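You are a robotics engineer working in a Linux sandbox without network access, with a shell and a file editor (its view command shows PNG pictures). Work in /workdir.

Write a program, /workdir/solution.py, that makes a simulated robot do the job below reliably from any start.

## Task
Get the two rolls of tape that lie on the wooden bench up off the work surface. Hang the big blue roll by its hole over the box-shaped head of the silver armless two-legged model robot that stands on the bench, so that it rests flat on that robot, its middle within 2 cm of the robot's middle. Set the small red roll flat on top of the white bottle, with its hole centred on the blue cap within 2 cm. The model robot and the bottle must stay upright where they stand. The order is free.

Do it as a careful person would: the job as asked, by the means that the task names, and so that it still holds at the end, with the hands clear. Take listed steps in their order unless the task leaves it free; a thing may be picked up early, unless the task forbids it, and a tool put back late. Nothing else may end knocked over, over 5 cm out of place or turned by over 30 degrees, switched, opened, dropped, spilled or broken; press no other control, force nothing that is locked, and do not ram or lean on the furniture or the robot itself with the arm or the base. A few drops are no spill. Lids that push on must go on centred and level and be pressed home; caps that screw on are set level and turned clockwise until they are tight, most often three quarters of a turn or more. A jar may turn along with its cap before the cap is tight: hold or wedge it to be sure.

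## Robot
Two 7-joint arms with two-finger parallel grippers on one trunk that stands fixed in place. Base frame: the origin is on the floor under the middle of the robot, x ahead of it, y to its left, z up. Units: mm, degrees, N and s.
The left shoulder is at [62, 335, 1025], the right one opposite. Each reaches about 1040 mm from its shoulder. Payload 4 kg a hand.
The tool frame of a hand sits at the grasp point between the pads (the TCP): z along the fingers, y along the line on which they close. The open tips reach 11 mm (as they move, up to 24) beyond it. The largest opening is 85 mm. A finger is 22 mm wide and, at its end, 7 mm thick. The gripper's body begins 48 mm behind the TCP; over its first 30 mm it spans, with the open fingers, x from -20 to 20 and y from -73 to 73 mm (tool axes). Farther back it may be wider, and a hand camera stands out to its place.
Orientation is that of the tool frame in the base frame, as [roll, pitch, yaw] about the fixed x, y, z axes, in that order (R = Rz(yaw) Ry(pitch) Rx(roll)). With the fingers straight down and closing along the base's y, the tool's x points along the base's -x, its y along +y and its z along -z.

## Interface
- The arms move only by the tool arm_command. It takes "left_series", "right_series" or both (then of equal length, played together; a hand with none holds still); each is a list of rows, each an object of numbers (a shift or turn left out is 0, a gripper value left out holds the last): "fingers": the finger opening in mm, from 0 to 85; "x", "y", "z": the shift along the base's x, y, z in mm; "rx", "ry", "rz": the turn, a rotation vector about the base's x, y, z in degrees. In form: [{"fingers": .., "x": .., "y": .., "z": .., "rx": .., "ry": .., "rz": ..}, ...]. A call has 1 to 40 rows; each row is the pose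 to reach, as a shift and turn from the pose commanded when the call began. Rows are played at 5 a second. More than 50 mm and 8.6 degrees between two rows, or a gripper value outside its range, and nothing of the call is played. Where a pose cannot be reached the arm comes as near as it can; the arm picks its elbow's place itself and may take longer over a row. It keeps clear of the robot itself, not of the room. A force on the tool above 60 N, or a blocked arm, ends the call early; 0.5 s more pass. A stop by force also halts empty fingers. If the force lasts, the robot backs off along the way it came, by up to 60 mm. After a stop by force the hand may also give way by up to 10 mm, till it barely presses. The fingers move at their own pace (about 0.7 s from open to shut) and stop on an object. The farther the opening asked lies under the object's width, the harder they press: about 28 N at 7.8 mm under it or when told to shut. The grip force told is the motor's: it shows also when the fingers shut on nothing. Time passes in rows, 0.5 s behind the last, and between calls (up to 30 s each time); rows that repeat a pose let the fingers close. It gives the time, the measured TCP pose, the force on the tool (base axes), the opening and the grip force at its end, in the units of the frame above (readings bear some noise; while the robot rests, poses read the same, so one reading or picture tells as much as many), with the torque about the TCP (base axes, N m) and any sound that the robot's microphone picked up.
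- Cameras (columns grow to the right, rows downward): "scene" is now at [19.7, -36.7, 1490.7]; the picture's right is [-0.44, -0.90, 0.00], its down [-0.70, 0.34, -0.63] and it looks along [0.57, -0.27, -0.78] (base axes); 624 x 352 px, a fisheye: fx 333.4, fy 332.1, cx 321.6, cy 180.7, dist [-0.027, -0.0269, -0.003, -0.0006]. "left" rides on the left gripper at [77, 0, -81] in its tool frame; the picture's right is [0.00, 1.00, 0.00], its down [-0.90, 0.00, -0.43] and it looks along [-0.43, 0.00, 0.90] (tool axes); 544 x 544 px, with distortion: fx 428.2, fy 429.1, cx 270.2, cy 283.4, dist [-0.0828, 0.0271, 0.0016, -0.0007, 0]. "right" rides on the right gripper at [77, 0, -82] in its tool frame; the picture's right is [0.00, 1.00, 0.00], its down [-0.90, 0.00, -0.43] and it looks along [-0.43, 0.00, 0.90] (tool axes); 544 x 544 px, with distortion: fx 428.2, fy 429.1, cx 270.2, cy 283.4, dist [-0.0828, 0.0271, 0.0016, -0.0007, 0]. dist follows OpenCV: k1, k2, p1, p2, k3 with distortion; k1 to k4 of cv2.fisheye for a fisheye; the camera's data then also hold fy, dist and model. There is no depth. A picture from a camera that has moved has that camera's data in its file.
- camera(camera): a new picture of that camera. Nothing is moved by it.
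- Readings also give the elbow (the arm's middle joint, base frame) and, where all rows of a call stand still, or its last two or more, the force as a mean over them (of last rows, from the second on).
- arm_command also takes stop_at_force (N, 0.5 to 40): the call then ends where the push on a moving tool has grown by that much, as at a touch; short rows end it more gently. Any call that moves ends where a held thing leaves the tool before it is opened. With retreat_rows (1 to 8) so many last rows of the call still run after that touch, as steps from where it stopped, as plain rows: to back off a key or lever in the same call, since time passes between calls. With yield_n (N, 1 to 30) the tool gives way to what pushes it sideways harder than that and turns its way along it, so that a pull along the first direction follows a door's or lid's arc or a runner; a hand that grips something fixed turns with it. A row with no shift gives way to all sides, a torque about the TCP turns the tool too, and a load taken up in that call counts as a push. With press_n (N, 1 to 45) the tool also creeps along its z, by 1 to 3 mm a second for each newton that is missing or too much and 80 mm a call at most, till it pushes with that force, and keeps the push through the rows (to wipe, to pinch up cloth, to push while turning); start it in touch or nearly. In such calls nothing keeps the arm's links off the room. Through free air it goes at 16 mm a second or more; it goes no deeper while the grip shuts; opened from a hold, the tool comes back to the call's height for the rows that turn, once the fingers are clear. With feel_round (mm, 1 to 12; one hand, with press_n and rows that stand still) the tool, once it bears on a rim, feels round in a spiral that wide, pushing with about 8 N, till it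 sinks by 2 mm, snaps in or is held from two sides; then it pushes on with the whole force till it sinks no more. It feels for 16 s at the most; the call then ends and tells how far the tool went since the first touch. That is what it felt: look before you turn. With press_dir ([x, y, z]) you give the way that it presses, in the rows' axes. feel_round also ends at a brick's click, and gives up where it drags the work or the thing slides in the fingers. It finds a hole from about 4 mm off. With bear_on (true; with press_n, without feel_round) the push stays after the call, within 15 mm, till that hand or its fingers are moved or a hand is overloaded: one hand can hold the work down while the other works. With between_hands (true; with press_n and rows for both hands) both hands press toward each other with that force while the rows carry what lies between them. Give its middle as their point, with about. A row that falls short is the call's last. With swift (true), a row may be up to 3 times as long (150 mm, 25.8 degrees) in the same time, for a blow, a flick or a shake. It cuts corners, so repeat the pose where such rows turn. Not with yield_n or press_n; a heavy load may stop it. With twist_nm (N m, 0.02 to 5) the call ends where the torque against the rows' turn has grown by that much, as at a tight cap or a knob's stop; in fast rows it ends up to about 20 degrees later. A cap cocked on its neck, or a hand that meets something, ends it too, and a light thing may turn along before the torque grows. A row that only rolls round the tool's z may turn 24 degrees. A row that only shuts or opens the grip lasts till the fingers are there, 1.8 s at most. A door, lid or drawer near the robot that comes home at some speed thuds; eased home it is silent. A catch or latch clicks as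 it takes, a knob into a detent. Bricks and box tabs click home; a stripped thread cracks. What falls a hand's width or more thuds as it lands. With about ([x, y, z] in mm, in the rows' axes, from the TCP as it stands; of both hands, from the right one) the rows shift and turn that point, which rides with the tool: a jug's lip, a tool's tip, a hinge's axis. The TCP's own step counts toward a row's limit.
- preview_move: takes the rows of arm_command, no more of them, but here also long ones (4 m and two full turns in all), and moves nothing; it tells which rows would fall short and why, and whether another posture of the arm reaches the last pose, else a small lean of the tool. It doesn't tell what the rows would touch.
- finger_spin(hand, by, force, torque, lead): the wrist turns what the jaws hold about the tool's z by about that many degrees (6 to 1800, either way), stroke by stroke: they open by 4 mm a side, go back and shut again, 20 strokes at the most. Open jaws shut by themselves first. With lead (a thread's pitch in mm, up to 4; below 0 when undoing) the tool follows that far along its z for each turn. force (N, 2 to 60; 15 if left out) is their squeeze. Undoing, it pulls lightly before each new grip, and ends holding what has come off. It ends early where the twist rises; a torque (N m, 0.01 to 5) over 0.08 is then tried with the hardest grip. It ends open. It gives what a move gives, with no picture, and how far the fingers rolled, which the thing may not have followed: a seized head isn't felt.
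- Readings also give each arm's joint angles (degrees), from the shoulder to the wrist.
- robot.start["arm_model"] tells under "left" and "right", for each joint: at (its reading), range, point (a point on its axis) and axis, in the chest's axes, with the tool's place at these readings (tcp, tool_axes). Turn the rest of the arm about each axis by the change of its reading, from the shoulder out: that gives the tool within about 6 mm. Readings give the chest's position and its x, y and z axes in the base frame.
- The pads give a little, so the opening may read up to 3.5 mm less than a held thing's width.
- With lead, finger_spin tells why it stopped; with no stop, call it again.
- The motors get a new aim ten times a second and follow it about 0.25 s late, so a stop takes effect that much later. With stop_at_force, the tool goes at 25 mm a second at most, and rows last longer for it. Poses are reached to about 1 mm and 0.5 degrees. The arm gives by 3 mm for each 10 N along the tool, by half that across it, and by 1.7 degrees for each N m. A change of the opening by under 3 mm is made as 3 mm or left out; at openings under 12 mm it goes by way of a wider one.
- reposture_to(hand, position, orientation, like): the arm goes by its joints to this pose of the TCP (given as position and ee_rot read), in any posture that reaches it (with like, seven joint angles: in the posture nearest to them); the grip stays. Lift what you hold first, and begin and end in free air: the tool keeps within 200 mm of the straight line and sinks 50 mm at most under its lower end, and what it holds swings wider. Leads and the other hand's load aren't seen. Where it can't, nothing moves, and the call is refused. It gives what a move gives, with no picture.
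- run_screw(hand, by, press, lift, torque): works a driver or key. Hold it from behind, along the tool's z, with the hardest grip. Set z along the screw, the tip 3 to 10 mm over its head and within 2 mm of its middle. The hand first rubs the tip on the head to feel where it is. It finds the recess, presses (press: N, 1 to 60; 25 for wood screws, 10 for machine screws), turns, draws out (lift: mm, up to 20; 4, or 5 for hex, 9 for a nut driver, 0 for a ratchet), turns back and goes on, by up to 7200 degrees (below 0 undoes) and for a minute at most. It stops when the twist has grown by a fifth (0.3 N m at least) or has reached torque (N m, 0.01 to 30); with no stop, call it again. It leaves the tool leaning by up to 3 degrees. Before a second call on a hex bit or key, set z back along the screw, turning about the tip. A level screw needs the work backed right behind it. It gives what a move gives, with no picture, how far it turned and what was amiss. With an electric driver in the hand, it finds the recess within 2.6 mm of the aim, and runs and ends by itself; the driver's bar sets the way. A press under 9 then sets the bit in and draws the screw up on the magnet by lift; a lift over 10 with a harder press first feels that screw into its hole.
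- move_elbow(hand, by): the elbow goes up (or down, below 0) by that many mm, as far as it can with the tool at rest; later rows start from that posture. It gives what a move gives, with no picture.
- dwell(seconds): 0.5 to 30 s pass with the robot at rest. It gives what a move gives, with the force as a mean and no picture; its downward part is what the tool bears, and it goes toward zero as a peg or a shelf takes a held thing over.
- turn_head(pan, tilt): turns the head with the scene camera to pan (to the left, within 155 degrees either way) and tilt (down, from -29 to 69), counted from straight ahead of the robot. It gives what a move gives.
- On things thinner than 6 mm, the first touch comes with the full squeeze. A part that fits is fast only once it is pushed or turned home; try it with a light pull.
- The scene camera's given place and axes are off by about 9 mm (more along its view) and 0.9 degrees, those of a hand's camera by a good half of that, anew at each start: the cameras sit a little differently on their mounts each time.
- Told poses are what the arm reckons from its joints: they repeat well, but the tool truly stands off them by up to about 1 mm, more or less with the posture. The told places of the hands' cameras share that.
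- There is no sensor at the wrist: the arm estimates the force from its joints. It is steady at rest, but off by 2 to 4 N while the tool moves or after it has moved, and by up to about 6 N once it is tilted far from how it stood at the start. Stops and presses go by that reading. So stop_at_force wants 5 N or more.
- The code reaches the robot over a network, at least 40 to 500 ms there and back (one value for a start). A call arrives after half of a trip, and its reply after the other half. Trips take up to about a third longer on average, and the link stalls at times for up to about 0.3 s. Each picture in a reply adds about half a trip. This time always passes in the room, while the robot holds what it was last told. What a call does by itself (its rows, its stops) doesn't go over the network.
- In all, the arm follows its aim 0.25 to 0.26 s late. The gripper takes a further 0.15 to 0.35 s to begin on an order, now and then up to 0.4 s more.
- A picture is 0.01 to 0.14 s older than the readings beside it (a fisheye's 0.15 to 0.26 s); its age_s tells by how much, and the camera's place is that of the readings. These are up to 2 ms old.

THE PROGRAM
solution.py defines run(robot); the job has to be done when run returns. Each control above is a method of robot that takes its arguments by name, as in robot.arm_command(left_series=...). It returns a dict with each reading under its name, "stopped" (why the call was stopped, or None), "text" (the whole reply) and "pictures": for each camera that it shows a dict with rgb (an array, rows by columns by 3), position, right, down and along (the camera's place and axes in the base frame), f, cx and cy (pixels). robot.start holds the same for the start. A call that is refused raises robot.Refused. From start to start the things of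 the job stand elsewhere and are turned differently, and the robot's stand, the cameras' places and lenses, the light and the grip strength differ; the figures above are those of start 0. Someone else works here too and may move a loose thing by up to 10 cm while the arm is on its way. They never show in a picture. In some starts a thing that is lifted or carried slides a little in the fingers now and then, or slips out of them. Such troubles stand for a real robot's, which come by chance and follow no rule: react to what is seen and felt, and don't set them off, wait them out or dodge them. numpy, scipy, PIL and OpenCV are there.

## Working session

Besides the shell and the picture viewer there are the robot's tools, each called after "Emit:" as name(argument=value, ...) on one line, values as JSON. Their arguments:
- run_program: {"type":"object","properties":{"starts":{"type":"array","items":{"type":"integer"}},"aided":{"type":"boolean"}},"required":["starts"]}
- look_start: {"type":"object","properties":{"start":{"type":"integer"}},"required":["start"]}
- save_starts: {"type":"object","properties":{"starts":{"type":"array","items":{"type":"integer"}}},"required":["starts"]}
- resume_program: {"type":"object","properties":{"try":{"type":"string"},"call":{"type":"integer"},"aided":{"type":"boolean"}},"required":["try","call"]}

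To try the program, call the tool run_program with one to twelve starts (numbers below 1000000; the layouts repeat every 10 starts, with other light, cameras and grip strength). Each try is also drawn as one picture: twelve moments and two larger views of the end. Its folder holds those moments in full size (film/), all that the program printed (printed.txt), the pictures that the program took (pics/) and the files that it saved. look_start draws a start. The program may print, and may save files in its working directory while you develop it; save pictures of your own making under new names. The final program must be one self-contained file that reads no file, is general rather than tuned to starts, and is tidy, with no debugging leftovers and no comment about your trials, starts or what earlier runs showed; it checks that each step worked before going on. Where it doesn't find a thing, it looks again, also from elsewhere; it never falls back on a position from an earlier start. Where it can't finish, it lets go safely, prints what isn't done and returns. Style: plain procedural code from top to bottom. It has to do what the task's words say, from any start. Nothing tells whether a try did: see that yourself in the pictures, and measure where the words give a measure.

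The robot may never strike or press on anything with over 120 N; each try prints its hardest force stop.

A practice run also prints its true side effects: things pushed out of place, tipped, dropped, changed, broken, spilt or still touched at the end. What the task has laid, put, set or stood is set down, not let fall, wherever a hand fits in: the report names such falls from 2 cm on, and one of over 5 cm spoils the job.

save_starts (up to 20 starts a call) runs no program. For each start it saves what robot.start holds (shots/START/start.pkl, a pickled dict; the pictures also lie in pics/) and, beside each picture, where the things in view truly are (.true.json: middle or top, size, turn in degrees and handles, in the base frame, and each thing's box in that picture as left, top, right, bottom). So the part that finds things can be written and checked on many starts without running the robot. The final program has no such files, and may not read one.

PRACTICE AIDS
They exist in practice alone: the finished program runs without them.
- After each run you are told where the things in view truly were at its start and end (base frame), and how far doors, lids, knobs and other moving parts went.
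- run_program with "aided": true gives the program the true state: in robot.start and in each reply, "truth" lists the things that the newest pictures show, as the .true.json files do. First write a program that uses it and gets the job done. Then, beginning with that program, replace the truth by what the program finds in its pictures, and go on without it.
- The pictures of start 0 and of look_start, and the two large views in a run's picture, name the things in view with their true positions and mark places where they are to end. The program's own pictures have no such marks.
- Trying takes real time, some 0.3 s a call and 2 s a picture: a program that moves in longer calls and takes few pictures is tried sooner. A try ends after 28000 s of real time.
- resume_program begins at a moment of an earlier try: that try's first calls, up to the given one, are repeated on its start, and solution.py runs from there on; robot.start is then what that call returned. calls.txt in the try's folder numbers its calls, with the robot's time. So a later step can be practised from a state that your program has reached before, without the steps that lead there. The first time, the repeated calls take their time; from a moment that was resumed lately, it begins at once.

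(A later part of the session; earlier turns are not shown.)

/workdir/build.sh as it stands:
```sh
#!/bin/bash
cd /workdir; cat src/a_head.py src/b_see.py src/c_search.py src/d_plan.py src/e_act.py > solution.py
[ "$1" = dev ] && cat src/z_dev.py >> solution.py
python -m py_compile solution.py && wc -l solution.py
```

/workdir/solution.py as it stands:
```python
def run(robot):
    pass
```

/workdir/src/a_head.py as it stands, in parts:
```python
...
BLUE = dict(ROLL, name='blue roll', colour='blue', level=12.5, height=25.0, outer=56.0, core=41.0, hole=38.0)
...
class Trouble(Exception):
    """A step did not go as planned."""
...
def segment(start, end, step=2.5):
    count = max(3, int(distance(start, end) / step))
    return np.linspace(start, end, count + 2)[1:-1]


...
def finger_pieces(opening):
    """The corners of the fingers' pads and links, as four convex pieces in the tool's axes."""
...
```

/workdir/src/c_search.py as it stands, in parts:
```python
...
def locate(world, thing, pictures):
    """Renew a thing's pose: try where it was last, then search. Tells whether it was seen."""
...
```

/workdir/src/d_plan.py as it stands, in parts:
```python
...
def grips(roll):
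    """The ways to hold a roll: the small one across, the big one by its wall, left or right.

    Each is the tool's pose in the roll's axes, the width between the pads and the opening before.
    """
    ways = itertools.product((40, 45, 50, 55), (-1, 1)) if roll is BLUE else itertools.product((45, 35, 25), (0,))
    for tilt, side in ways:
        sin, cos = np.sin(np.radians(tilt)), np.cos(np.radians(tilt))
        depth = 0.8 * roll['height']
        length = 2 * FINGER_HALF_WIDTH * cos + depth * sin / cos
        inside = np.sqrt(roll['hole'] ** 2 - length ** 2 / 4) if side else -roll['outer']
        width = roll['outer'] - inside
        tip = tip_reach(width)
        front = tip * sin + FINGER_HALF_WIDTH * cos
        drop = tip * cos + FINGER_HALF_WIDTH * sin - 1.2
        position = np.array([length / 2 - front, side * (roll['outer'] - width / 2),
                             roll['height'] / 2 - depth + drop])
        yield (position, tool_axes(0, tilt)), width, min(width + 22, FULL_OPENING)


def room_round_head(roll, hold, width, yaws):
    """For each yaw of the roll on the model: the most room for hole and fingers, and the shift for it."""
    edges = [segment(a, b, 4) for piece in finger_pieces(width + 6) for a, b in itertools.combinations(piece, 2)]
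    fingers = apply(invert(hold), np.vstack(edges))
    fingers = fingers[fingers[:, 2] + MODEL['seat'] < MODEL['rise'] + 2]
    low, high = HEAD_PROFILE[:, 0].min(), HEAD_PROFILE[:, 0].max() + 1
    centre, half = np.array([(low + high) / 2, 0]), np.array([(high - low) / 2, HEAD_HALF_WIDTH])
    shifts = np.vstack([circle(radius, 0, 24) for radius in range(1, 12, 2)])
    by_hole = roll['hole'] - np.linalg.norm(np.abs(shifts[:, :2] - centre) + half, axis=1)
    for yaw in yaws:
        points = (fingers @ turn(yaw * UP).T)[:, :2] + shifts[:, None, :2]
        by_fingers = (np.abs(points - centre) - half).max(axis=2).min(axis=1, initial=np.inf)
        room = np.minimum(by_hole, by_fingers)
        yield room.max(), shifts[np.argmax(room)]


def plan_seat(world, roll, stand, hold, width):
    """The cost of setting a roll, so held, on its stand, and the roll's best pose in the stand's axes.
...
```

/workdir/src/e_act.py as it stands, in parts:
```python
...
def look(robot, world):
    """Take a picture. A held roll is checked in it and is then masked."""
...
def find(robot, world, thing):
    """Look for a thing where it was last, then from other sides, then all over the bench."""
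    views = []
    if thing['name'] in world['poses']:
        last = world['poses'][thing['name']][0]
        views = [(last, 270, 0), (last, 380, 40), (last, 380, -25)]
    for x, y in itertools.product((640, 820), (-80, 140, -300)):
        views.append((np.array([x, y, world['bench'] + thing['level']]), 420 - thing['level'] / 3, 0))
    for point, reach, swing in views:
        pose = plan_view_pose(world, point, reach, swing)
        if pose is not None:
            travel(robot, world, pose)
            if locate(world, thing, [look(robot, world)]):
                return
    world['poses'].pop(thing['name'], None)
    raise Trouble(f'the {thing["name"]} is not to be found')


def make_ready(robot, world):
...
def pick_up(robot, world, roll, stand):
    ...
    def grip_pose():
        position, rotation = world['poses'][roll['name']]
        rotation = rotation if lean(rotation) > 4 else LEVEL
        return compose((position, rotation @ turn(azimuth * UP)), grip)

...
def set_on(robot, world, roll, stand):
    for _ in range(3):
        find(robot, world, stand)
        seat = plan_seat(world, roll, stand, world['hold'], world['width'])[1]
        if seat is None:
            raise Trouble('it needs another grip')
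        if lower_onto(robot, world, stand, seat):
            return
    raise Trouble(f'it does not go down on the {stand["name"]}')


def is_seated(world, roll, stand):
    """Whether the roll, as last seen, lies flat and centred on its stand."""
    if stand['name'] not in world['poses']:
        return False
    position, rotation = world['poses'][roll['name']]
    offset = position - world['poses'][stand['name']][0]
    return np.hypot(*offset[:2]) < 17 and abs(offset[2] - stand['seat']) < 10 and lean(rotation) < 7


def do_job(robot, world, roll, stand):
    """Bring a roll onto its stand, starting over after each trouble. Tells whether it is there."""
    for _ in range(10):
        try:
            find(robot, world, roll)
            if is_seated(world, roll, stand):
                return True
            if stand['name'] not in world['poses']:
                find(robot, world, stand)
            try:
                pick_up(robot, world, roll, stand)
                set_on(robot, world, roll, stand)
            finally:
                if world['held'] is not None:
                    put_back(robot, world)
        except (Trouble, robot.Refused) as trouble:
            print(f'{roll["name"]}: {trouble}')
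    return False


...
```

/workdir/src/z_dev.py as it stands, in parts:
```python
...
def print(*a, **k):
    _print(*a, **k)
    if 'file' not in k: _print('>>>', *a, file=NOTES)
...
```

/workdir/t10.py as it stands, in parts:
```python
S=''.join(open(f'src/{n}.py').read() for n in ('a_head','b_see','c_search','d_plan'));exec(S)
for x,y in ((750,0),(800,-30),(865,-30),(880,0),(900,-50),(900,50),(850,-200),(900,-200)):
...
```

```bash
cd /workdir && cut -c1-200 runs/014_start52/notes.txt | sed -n 110,150p; ls runs/014_start52; sed -n 76,100p runs/014_start52/calls.txt; grep -n "blue roll\|set_on" runs/014_start52/notes.txt | tail -20 | cut -c1-200
```

```text
    stay model robot True [(0.89, 58)] [ 864.4  -50.3 1069.9] [  0.1  -0.3 -11.8] err [  2.4   0.7 172.9]
move t=154 [ 850.9 -102.6 1146.2] via [] miss [-0.2  0.1  0.2] j [ 29  45  14  40  15  51 -33] F [1.4, 1.4, 2.9] o 20.8 
pic 27 set_on
    fit blue roll [(0.79, 85)] [ 864.2  -59.5 1127.7] [-0.3 -4.2 -5.5] err [ 2.2 -0.5 -2.3]
    hold [ -7.7 -44.5  18.6] tilt 45.3 droop 0.8 depth 17.5
    stay model robot True [(0.6, 39)] [ 864.4  -50.4 1069.9] [  0.1  -0.3 -11.8] err [  2.4   0.6 172.9]
move t=156 [ 851.  -102.3 1131.7] via [] miss [ 0.1  0.  -0.5] j [ 30  45  15  43  15  49 -35] F [2.1, -0.1, 4.2] o 20.8 
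pic 28 set_on
    fit blue roll [(0.8, 86)] [ 865.1  -59.  1113.3] [-0.2 -4.4 -6.1] err [ 2.1  0.  -1.7]
    hold [ -7.4 -44.8  18.2] tilt 45.2 droop 0.7 depth 18.1
move t=159 [ 851.1 -102.8 1111.2] via [] miss [-0.3 -0.4  0.4] j [ 30  45  16  47  16  45 -36] F [2.7, 1.1, 4.0] o 20.8 
pic 29 set_on
    fit blue roll [(0.78, 73)] [ 864.6  -59.9 1093.5] [ 0.  -4.8 -6. ] err [ 1.6 -0.9 -2.5]
    hold [ -7.7 -44.7  18.3] tilt 44.8 droop 0.8 depth 17.8
move t=160 [ 851.3 -102.7 1104.1] via [] miss [ 0.4 -0.4 -0.4] j [ 30  45  15  47  15  45 -35] F [1.3, -0.9, 2.9] o 20.8 
move t=164 [ 851.9 -102.3 1153.6] via [] miss [-0.7 -0.2 -0.3] j [ 28  46  14  37  14  54 -31] F [2.1, 2.0, 2.3] o 30.1 
move t=166 [ 731.3 -105.6 1206.7] via [] miss [0.1 0.  0.5] j [16 28 -3 53  2 58  0] F [2.8, -0.2, 2.7] o 30.1 
pic 30 find
    fit blue roll [(0.59, 110)]
    fit blue roll [(0.59, 110), (0.61, 115), (0.0, 0), (0.0, 0)] [ 866.8  -59.3 1081. ] [-0.3 -0.7 -0. ] err [ 2.8 -0.3 -1. ]
move t=172 [598.4 -64.4 848.7] via [] miss [ 0.4  0.5 -0.2] j [ 26  36   0 114   4 -11  -3] F [0.7, 1.0, 5.0] o 30.1 
pic 31 find
    fit red roll [(0.72, 155)] [716.5  -1.5 729. ] [0.1 0.3 0.4] err [ 2.5 -0.5  0. ]
  grip az 27 [-4.9  0.  13.4] tilt 45 62.0 84.0
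move t=177 [712.1  -3.7 780.4] via [] miss [-0.   0.1  0.2] j [ 26  54   0  93   4 -12  -4] F [-0.1, 0.7, 5.0] o 84.0 
pic 32 pick_up
    stay red roll True [(0.62, 135)] [714.9  -1.6 729.3] [-2.   1.5  0.3] err [ 0.9 -0.6  0.3]
move t=178 [710.5  -3.9 774.7] via [] miss [-0.3 -0.7 -0.2] j [ 26  55   0  93   4 -14  -3] F [2.0, 0.0, 3.3] o 84.0 
move t=181 [710.5  -3.9 742.7] via [] miss [ 0.2 -0.1 -0.5] j [ 27  59   1  92   3 -17  -3] F [2.7, 0.4, 5.6] o 84.0 
pic 33 pick_up
    stay red roll True [(0.74, 159)] [714.6  -1.4 728. ] [ 0.1 -0.3  0.3] err [ 0.6 -0.4 -1. ]
move t=185 [710.8  -3.9 780.7] via [] miss [-0.1  0.3  0.1] j [ 27  54   1  93   3 -13  -3] F [1.7, 0.0, 1.2] o 60.5 
pic 34 pick_up
    fit red roll [(0.9, 177)] [715.   -1.4 766.4] [-0.1 -0.4 26.8] err [ 1.  -0.4 -1.6]
    hold [-6.8 -0.1 13.7] tilt 44.6 droop -0.0 depth 15.4
move t=188 [604.4  34.  980.1] via [] miss [-0.2  0.   0.1] j [ 32  27  -1 101   4   6  -3] F [2.2, 0.6, 2.2] o 60.5 
pic 35 set_on/find
    fit red roll [(0.72, 142)] [608.1  36.8 965.8] [-0.6  0.1 34.1] err [ 1.1 -0.2 -1.2]
    hold [-6.7 -0.1 13.7] tilt 44.8 droop -0.4 depth 15.4
    fit bottle [(0.82, 59)] [724.8 121.8 866.2] [-0. -0. -0.] err [ 4.8  1.8 72.2]
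  seat cost 0.00 [  0.   0. -20.] [ 0.   0.  34.6] slope 0
calls.txt
film
film.png
log.pkl
notes.txt
over.pkl
pics
printed.txt
solution.py
76 153.9 s arm_command
77 154.0 s camera
78 156.2 s arm_command
79 156.2 s camera
80 158.6 s arm_command
81 158.7 s camera
82 160.1 s arm_command
83 161.4 s arm_command
84 163.6 s arm_command
85 165.7 s arm_command
86 165.8 s camera
87 172.4 s arm_command
88 172.5 s camera
89 174.5 s arm_command
90 176.7 s arm_command
91 176.7 s camera
92 177.9 s arm_command
93 180.9 s arm_command
94 180.9 s camera
95 182.8 s arm_command
96 184.6 s arm_command
97 184.6 s camera
98 188.0 s arm_command
99 188.0 s camera
100 189.8 s arm_command
86:    fit blue roll [(0.0, 0), (0.58, 107), (0.0, 0), (0.0, 0)] [ 718.  -166.3  732. ] [ 1.   0.2 -0. ] err [ 2.  -0.3  0. ]
90:    stay blue roll True [(0.73, 97)] [ 716.9 -165.9  732. ] [-0.7  1.1  0. ] err [ 0.9  0.1 -0. ]
94:    stay blue roll True [(0.71, 88)] [ 717.  -166.4  730.8] [-0.2 -0.   0. ] err [ 1.  -0.4 -1.2]
97:    fit blue roll [(0.74, 79)] [ 717.6 -165.6  768.2] [ 1.2 -0.2  4.6] err [ 1.6 -0.6 -2.8]
100:pic 25 set_on/find
101:    fit blue roll [(0.68, 73)]
102:    fit blue roll [(0.72, 78), (0.71, 77), (0.68, 73), (0.81, 87), (0.85, 92), (0.69, 74), (0.8, 86), (0.81, 87), (0.84, 91), (0.81, 88)] [ 708.8  -57.6 1148.5] [ 1.7 -4.6 19.7] err [ 1.8  0.4 -2.
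107:pic 26 set_on
108:    fit blue roll [(0.82, 88)] [ 866.6  -58.1 1134.2] [-0.  -4.  -5.5] err [ 1.6 -0.1 -2.8]
112:pic 27 set_on
113:    fit blue roll [(0.79, 85)] [ 864.2  -59.5 1127.7] [-0.3 -4.2 -5.5] err [ 2.2 -0.5 -2.3]
117:pic 28 set_on
118:    fit blue roll [(0.8, 86)] [ 865.1  -59.  1113.3] [-0.2 -4.4 -6.1] err [ 2.1  0.  -1.7]
121:pic 29 set_on
122:    fit blue roll [(0.78, 73)] [ 864.6  -59.9 1093.5] [ 0.  -4.8 -6. ] err [ 1.6 -0.9 -2.5]
128:    fit blue roll [(0.59, 110)]
129:    fit blue roll [(0.59, 110), (0.61, 115), (0.0, 0), (0.0, 0)] [ 866.8  -59.3 1081. ] [-0.3 -0.7 -0. ] err [ 2.8 -0.3 -1. ]
146:pic 35 set_on/find
343:    fit blue roll [(0.62, 116)] [ 866.7  -59.7 1082.7] [ 0.2 -1.6 -0. ] err [ 2.7 -0.7  0.7]
553:>>> Done: the blue roll is on the model robot
```

Emit:
resume_program(try="014_start52", call=86)

```text
start 52: the program ran to its end; ended at 166 s after 0 calls; force stops 0; side effects: masking tape tipped; picture: runs/017_start52/film.png
truly, at the start (base frame, mm): masking tape middle [700.0, -170.0, 732.0], turned -90.0 degrees; linkage robot middle [862.0, -51.0, 897.0], turned 152.0 degrees; insulating tape middle [714.0, -1.0, 729.0], turned 104.0 degrees; alcohol bottle middle [720.0, 120.0, 794.0], turned -90.0 degrees; stilt robot head middle [476.0, 294.0, 1104.0], turned to -0.0 degrees (shut -60.0, open 60.0); stilt robot left arm middle [374.0, 318.0, 1051.0], turned to -0.0 degrees (shut 0.0, open 100.0); stilt robot middle [476.0, 290.0, 934.0], turned -90.0 degrees; stilt robot right arm middle [580.0, 275.0, 1051.0], turned to -0.0 degrees (shut 0.0, open 100.0)
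truly, at the end (base frame, mm): masking tape middle [871.0, -57.0, 1082.0], turned 104.0 degrees; linkage robot middle [862.0, -51.0, 897.0], turned 151.0 degrees; insulating tape middle [714.0, -1.0, 729.0], turned 104.0 degrees; alcohol bottle middle [720.0, 120.0, 794.0], turned -90.0 degrees; linkage robot head middle [864.0, -49.0, 1091.0], turned to -2.3 degrees (shut -60.0, open 60.0); stilt robot left arm middle [374.0, 318.0, 1051.0], turned to -0.0 degrees (shut 0.0, open 100.0); black robot head middle [845.0, -367.0, 1147.0], turned to -0.0 degrees (shut -60.0, open 60.0); black robot left arm middle [741.0, -383.0, 1095.0], turned to -0.0 degrees (shut 0.0, open 100.0); stilt robot head middle [476.0, 294.0, 1104.0], turned to -0.0 degrees (shut -60.0, open 60.0); black robot right arm middle [948.0, -346.0, 1095.0], turned to -0.0 degrees (shut 0.0, open 100.0); stilt robot middle [476.0, 290.0, 934.0], turned -90.0 degrees; black robot middle [827.0, -369.0, 930.0], turned -90.0 degrees; lid middle [720.0, 120.0, 863.0], turned -90.0 degrees; stilt robot right arm middle [580.0, 275.0, 1051.0], turned to -0.0 degrees (shut 0.0, open 100.0)
truly, parts that move: stilt robot head turns from -60 (shut) to 60 (open) degrees: -0 at the start, -0 to -0 on the way, -0 at the end; stilt robot left arm turns from 0 (shut) to 100 (open) degrees: -0 at the start, -0 to -0 on the way, -0 at the end; stilt robot right arm turns from 0 (shut) to 100 (open) degrees: -0 at the start, -0 to -0 on the way, -0 at the end; black robot left arm turns from 0 (shut) to 100 (open) degrees: -0 at the start, -0 to -0 on the way, -0 at the end; linkage robot head turns from -60 (shut) to 60 (open) degrees: 0 at the start, -2.3 to 0 on the way, -2.3 at the end; black robot head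 turns from -60 (shut) to 60 (open) degrees: -0 at the start, -0 to -0 on the way, -0 at the end; black robot right arm turns from 0 (shut) to 100 (open) degrees: -0 at the start, -0 to -0 on the way, -0 at the end; bicycle rear wheel turns from 0 (shut) to 360 (open) degrees: -0 at the start, -0 to -0 on the way, -0 at the end
```

```bash
cd /workdir && tail -3 runs/014_start52/calls.txt; grep -rl "dropped" runs/ 2>/dev/null | head
```

```text
343 700.0 s arm_command
344 700.0 s camera
345 705.1 s arm_command
```

Emit:
resume_program(try="014_start52", call=108)

```text
start 52: the program ran to its end; ended at 206 s after 0 calls; force stops 0; side effects: insulating tape tipped; masking tape tipped; insulating tape on the floor; insulating tape was dropped, not set down; masking tape was dropped, not set down; picture: runs/018_start52/film.png
truly, at the start (base frame, mm): masking tape middle [700.0, -170.0, 732.0], turned -90.0 degrees; linkage robot middle [862.0, -51.0, 897.0], turned 152.0 degrees; insulating tape middle [714.0, -1.0, 729.0], turned 104.0 degrees; alcohol bottle middle [720.0, 120.0, 794.0], turned -90.0 degrees; stilt robot head middle [476.0, 294.0, 1104.0], turned to -0.0 degrees (shut -60.0, open 60.0); stilt robot left arm middle [374.0, 318.0, 1051.0], turned to -0.0 degrees (shut 0.0, open 100.0); stilt robot middle [476.0, 290.0, 934.0], turned -90.0 degrees; stilt robot right arm middle [580.0, 275.0, 1051.0], turned to -0.0 degrees (shut 0.0, open 100.0)
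truly, at the end (base frame, mm): masking tape middle [871.0, -57.0, 1082.0], turned 104.0 degrees; linkage robot middle [862.0, -51.0, 897.0], turned 151.0 degrees; insulating tape middle [592.0, 399.0, 9.0], turned 57.0 degrees; alcohol bottle middle [720.0, 120.0, 794.0], turned -90.0 degrees; low e string tuning peg middle [423.0, 144.0, 730.0], turned to 0.0 degrees (shut -180.0, open 180.0); a string tuning peg middle [394.0, 112.0, 717.0], turned to 0.0 degrees (shut -180.0, open 180.0); d string tuning peg middle [378.0, 95.0, 709.0], turned to -0.0 degrees (shut -180.0, open 180.0); stilt robot left arm middle [374.0, 318.0, 1051.0], turned to -0.0 degrees (shut 0.0, open 100.0); stilt robot middle [476.0, 290.0, 934.0], turned -90.0 degrees; high e string tuning peg middle [333.0, 198.0, 724.0], turned to 0.0 degrees (shut -180.0, open 180.0); b string tuning peg middle [311.0, 175.0, 713.0], turned to -0.0 degrees (shut -180.0, open 180.0); g string tuning peg middle [289.0, 151.0, 703.0], turned to -0.0 degrees (shut -180.0, open 180.0); stilt robot head middle [476.0, 294.0, 1104.0], turned to -0.0 degrees (shut -60.0, open 60.0); stilt robot right arm middle [580.0, 275.0, 1051.0], turned to -0.0 degrees (shut 0.0, open 100.0); lid middle [720.0, 120.0, 863.0], turned -90.0 degrees
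truly, parts that move: stilt robot head turns from -60 (shut) to 60 (open) degrees: -0 at the start, -0 to -0 on the way, -0 at the end; stilt robot left arm turns from 0 (shut) to 100 (open) degrees: -0 at the start, -0 to -0 on the way, -0 at the end; stilt robot right arm turns from 0 (shut) to 100 (open) degrees: -0 at the start, -0 to -0 on the way, -0 at the end; linkage robot head turns from -60 (shut) to 60 (open) degrees: -2.3 at the start, -2.3 to -2.3 on the way, -2.3 at the end; black robot head turns from -60 (shut) to 60 (open) degrees: -0 at the start, -0 to -0 on the way, -0 at the end; black robot left arm turns from 0 (shut) to 100 (open) degrees: -0 at the start, -0 to -0 on the way, -0 at the end; black robot right arm turns from 0 (shut) to 100 (open) degrees: -0 at the start, -0 to -0 on the way, -0 at the end; low e string tuning peg turns from -180 (shut) to 180 (open) degrees: 0 at the start, 0 to 0 on the way, 0 at the end
```

```bash
cd /workdir && cp -r src src_v3 && python - <<'EOF'
import re
p='src/e_act.py'; s=open(p).read()
s=s.replace('''    """Look for a thing where it was last, then from other sides, then all over the bench."""''',
'''    """Look for a thing where it was, from other sides, then all over the bench. Tells whether it was seen."""''')
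s=s.replace('''            if locate(world, thing, [look(robot, world)]):
                return
    world['poses'].pop(thing['name'], None)
    raise Trouble(f'the {thing["name"]} is not to be found')
''','''            if locate(world, thing, [look(robot, world)]):
                return True
    world['poses'].pop(thing['name'], None)
    print(f'The {thing["name"]} is not to be found.')
    return False
''')
s=s.replace('''        find(robot, world, stand)
        seat = plan_seat(''','''        if not find(robot, world, stand):
            raise Trouble('it has nowhere to go')
        seat = plan_seat(''')
s=s.replace('''    if stand['name'] not in world['poses']:
        return False
    position, rotation = world['poses'][roll['name']]
    offset =''','''    position, rotation = world['poses'][roll['name']]
    offset =''')
s=s.replace('''            find(robot, world, roll)
            if is_seated(world, roll, stand):
                return True
            if stand['name'] not in world['poses']:
                find(robot, world, stand)
''','''            stand_known = stand['name'] in world['poses'] or find(robot, world, stand)
            if not stand_known or not find(robot, world, roll):
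                return False
            if is_seated(world, roll, stand):
                return True
''')
open(p,'w').write(s)
EOF
./build.sh; awk 'length>110{print FILENAME": "FNR": "length}' src/[a-e]_*.py; python -m pyflakes solution.py 2>&1 | head; python -m pycodestyle --max-line-length=110 solution.py 2>&1 | head -20
```

```text
960 solution.py
src/d_plan.py: 111: 114
src/d_plan.py: 128: 113
python3.13: No module named pyflakes
python3.13: No module named pycodestyle
```

```bash
cd /workdir && python - <<'EOF'
p='src/d_plan.py'; s=open(p).read()
s=s.replace('''    ways = itertools.product((40, 45, 50, 55), (-1, 1)) if roll is BLUE else itertools.product((45, 35, 25), (0,))
    for tilt, side in ways:
''','''    tilts, sides = ((40, 45, 50, 55), (-1, 1)) if roll is BLUE else ((45, 35, 25), (0,))
    for tilt, side in itertools.product(tilts, sides):
''')
s=s.replace('''    edges = [segment(a, b, 4) for piece in finger_pieces(width + 6) for a, b in itertools.combinations(piece, 2)]
''','''    edges = [segment(start, end, 4) for piece in finger_pieces(width + 6)
             for start, end in itertools.combinations(piece, 2)]
''')
open(p,'w').write(s)
for n in ['a_head','b_see','c_search','d_plan']:
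    p=f'src/{n}.py'; s=open(p).read().strip('\n')+'\n\n\n'; open(p,'w').write(s)
p='src/e_act.py'; s=open(p).read().strip('\n')+'\n'; open(p,'w').write(s)
EOF
./build.sh; awk 'length>110{print FILENAME": "FNR": "length}' solution.py
python - <<'EOF'
import ast,re
s=open('/workdir/solution.py').read()
t=ast.parse(s)
names=[]
for n in t.body:
    if isinstance(n,(ast.FunctionDef,ast.ClassDef)): names.append(n.name)
    elif isinstance(n,ast.Assign):
        for x in ast.walk(n.targets[0]):
            if isinstance(x,ast.Name): names.append(x.id)
    elif isinstance(n,(ast.Import,ast.ImportFrom)):
        names+= [a.asname or a.name for a in n.names]
for n in names:
    c=len(re.findall(r'\b'+re.escape(n)+r'\b',s))
    if c<2: print('unused',n)
for f in t.body:
    if isinstance(f,ast.FunctionDef):
        st={x.id for x in ast.walk(f) if isinstance(x,ast.Name) and isinstance(x.ctx,ast.Store)}|{a.arg for a in f.args.args}
        ld={x.id for x in ast.walk(f) if isinstance(x,ast.Name) and isinstance(x.ctx,ast.Load)}
        if st-ld-{'_'}: print(f.name, st-ld)
print(re.findall(r'\n\n\n\n',s).__len__())
EOF
grep -n "truth\|open(\|pickle" solution.py
```

```text
960 solution.py
unused run
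finger_outline {'eye'}
0
```

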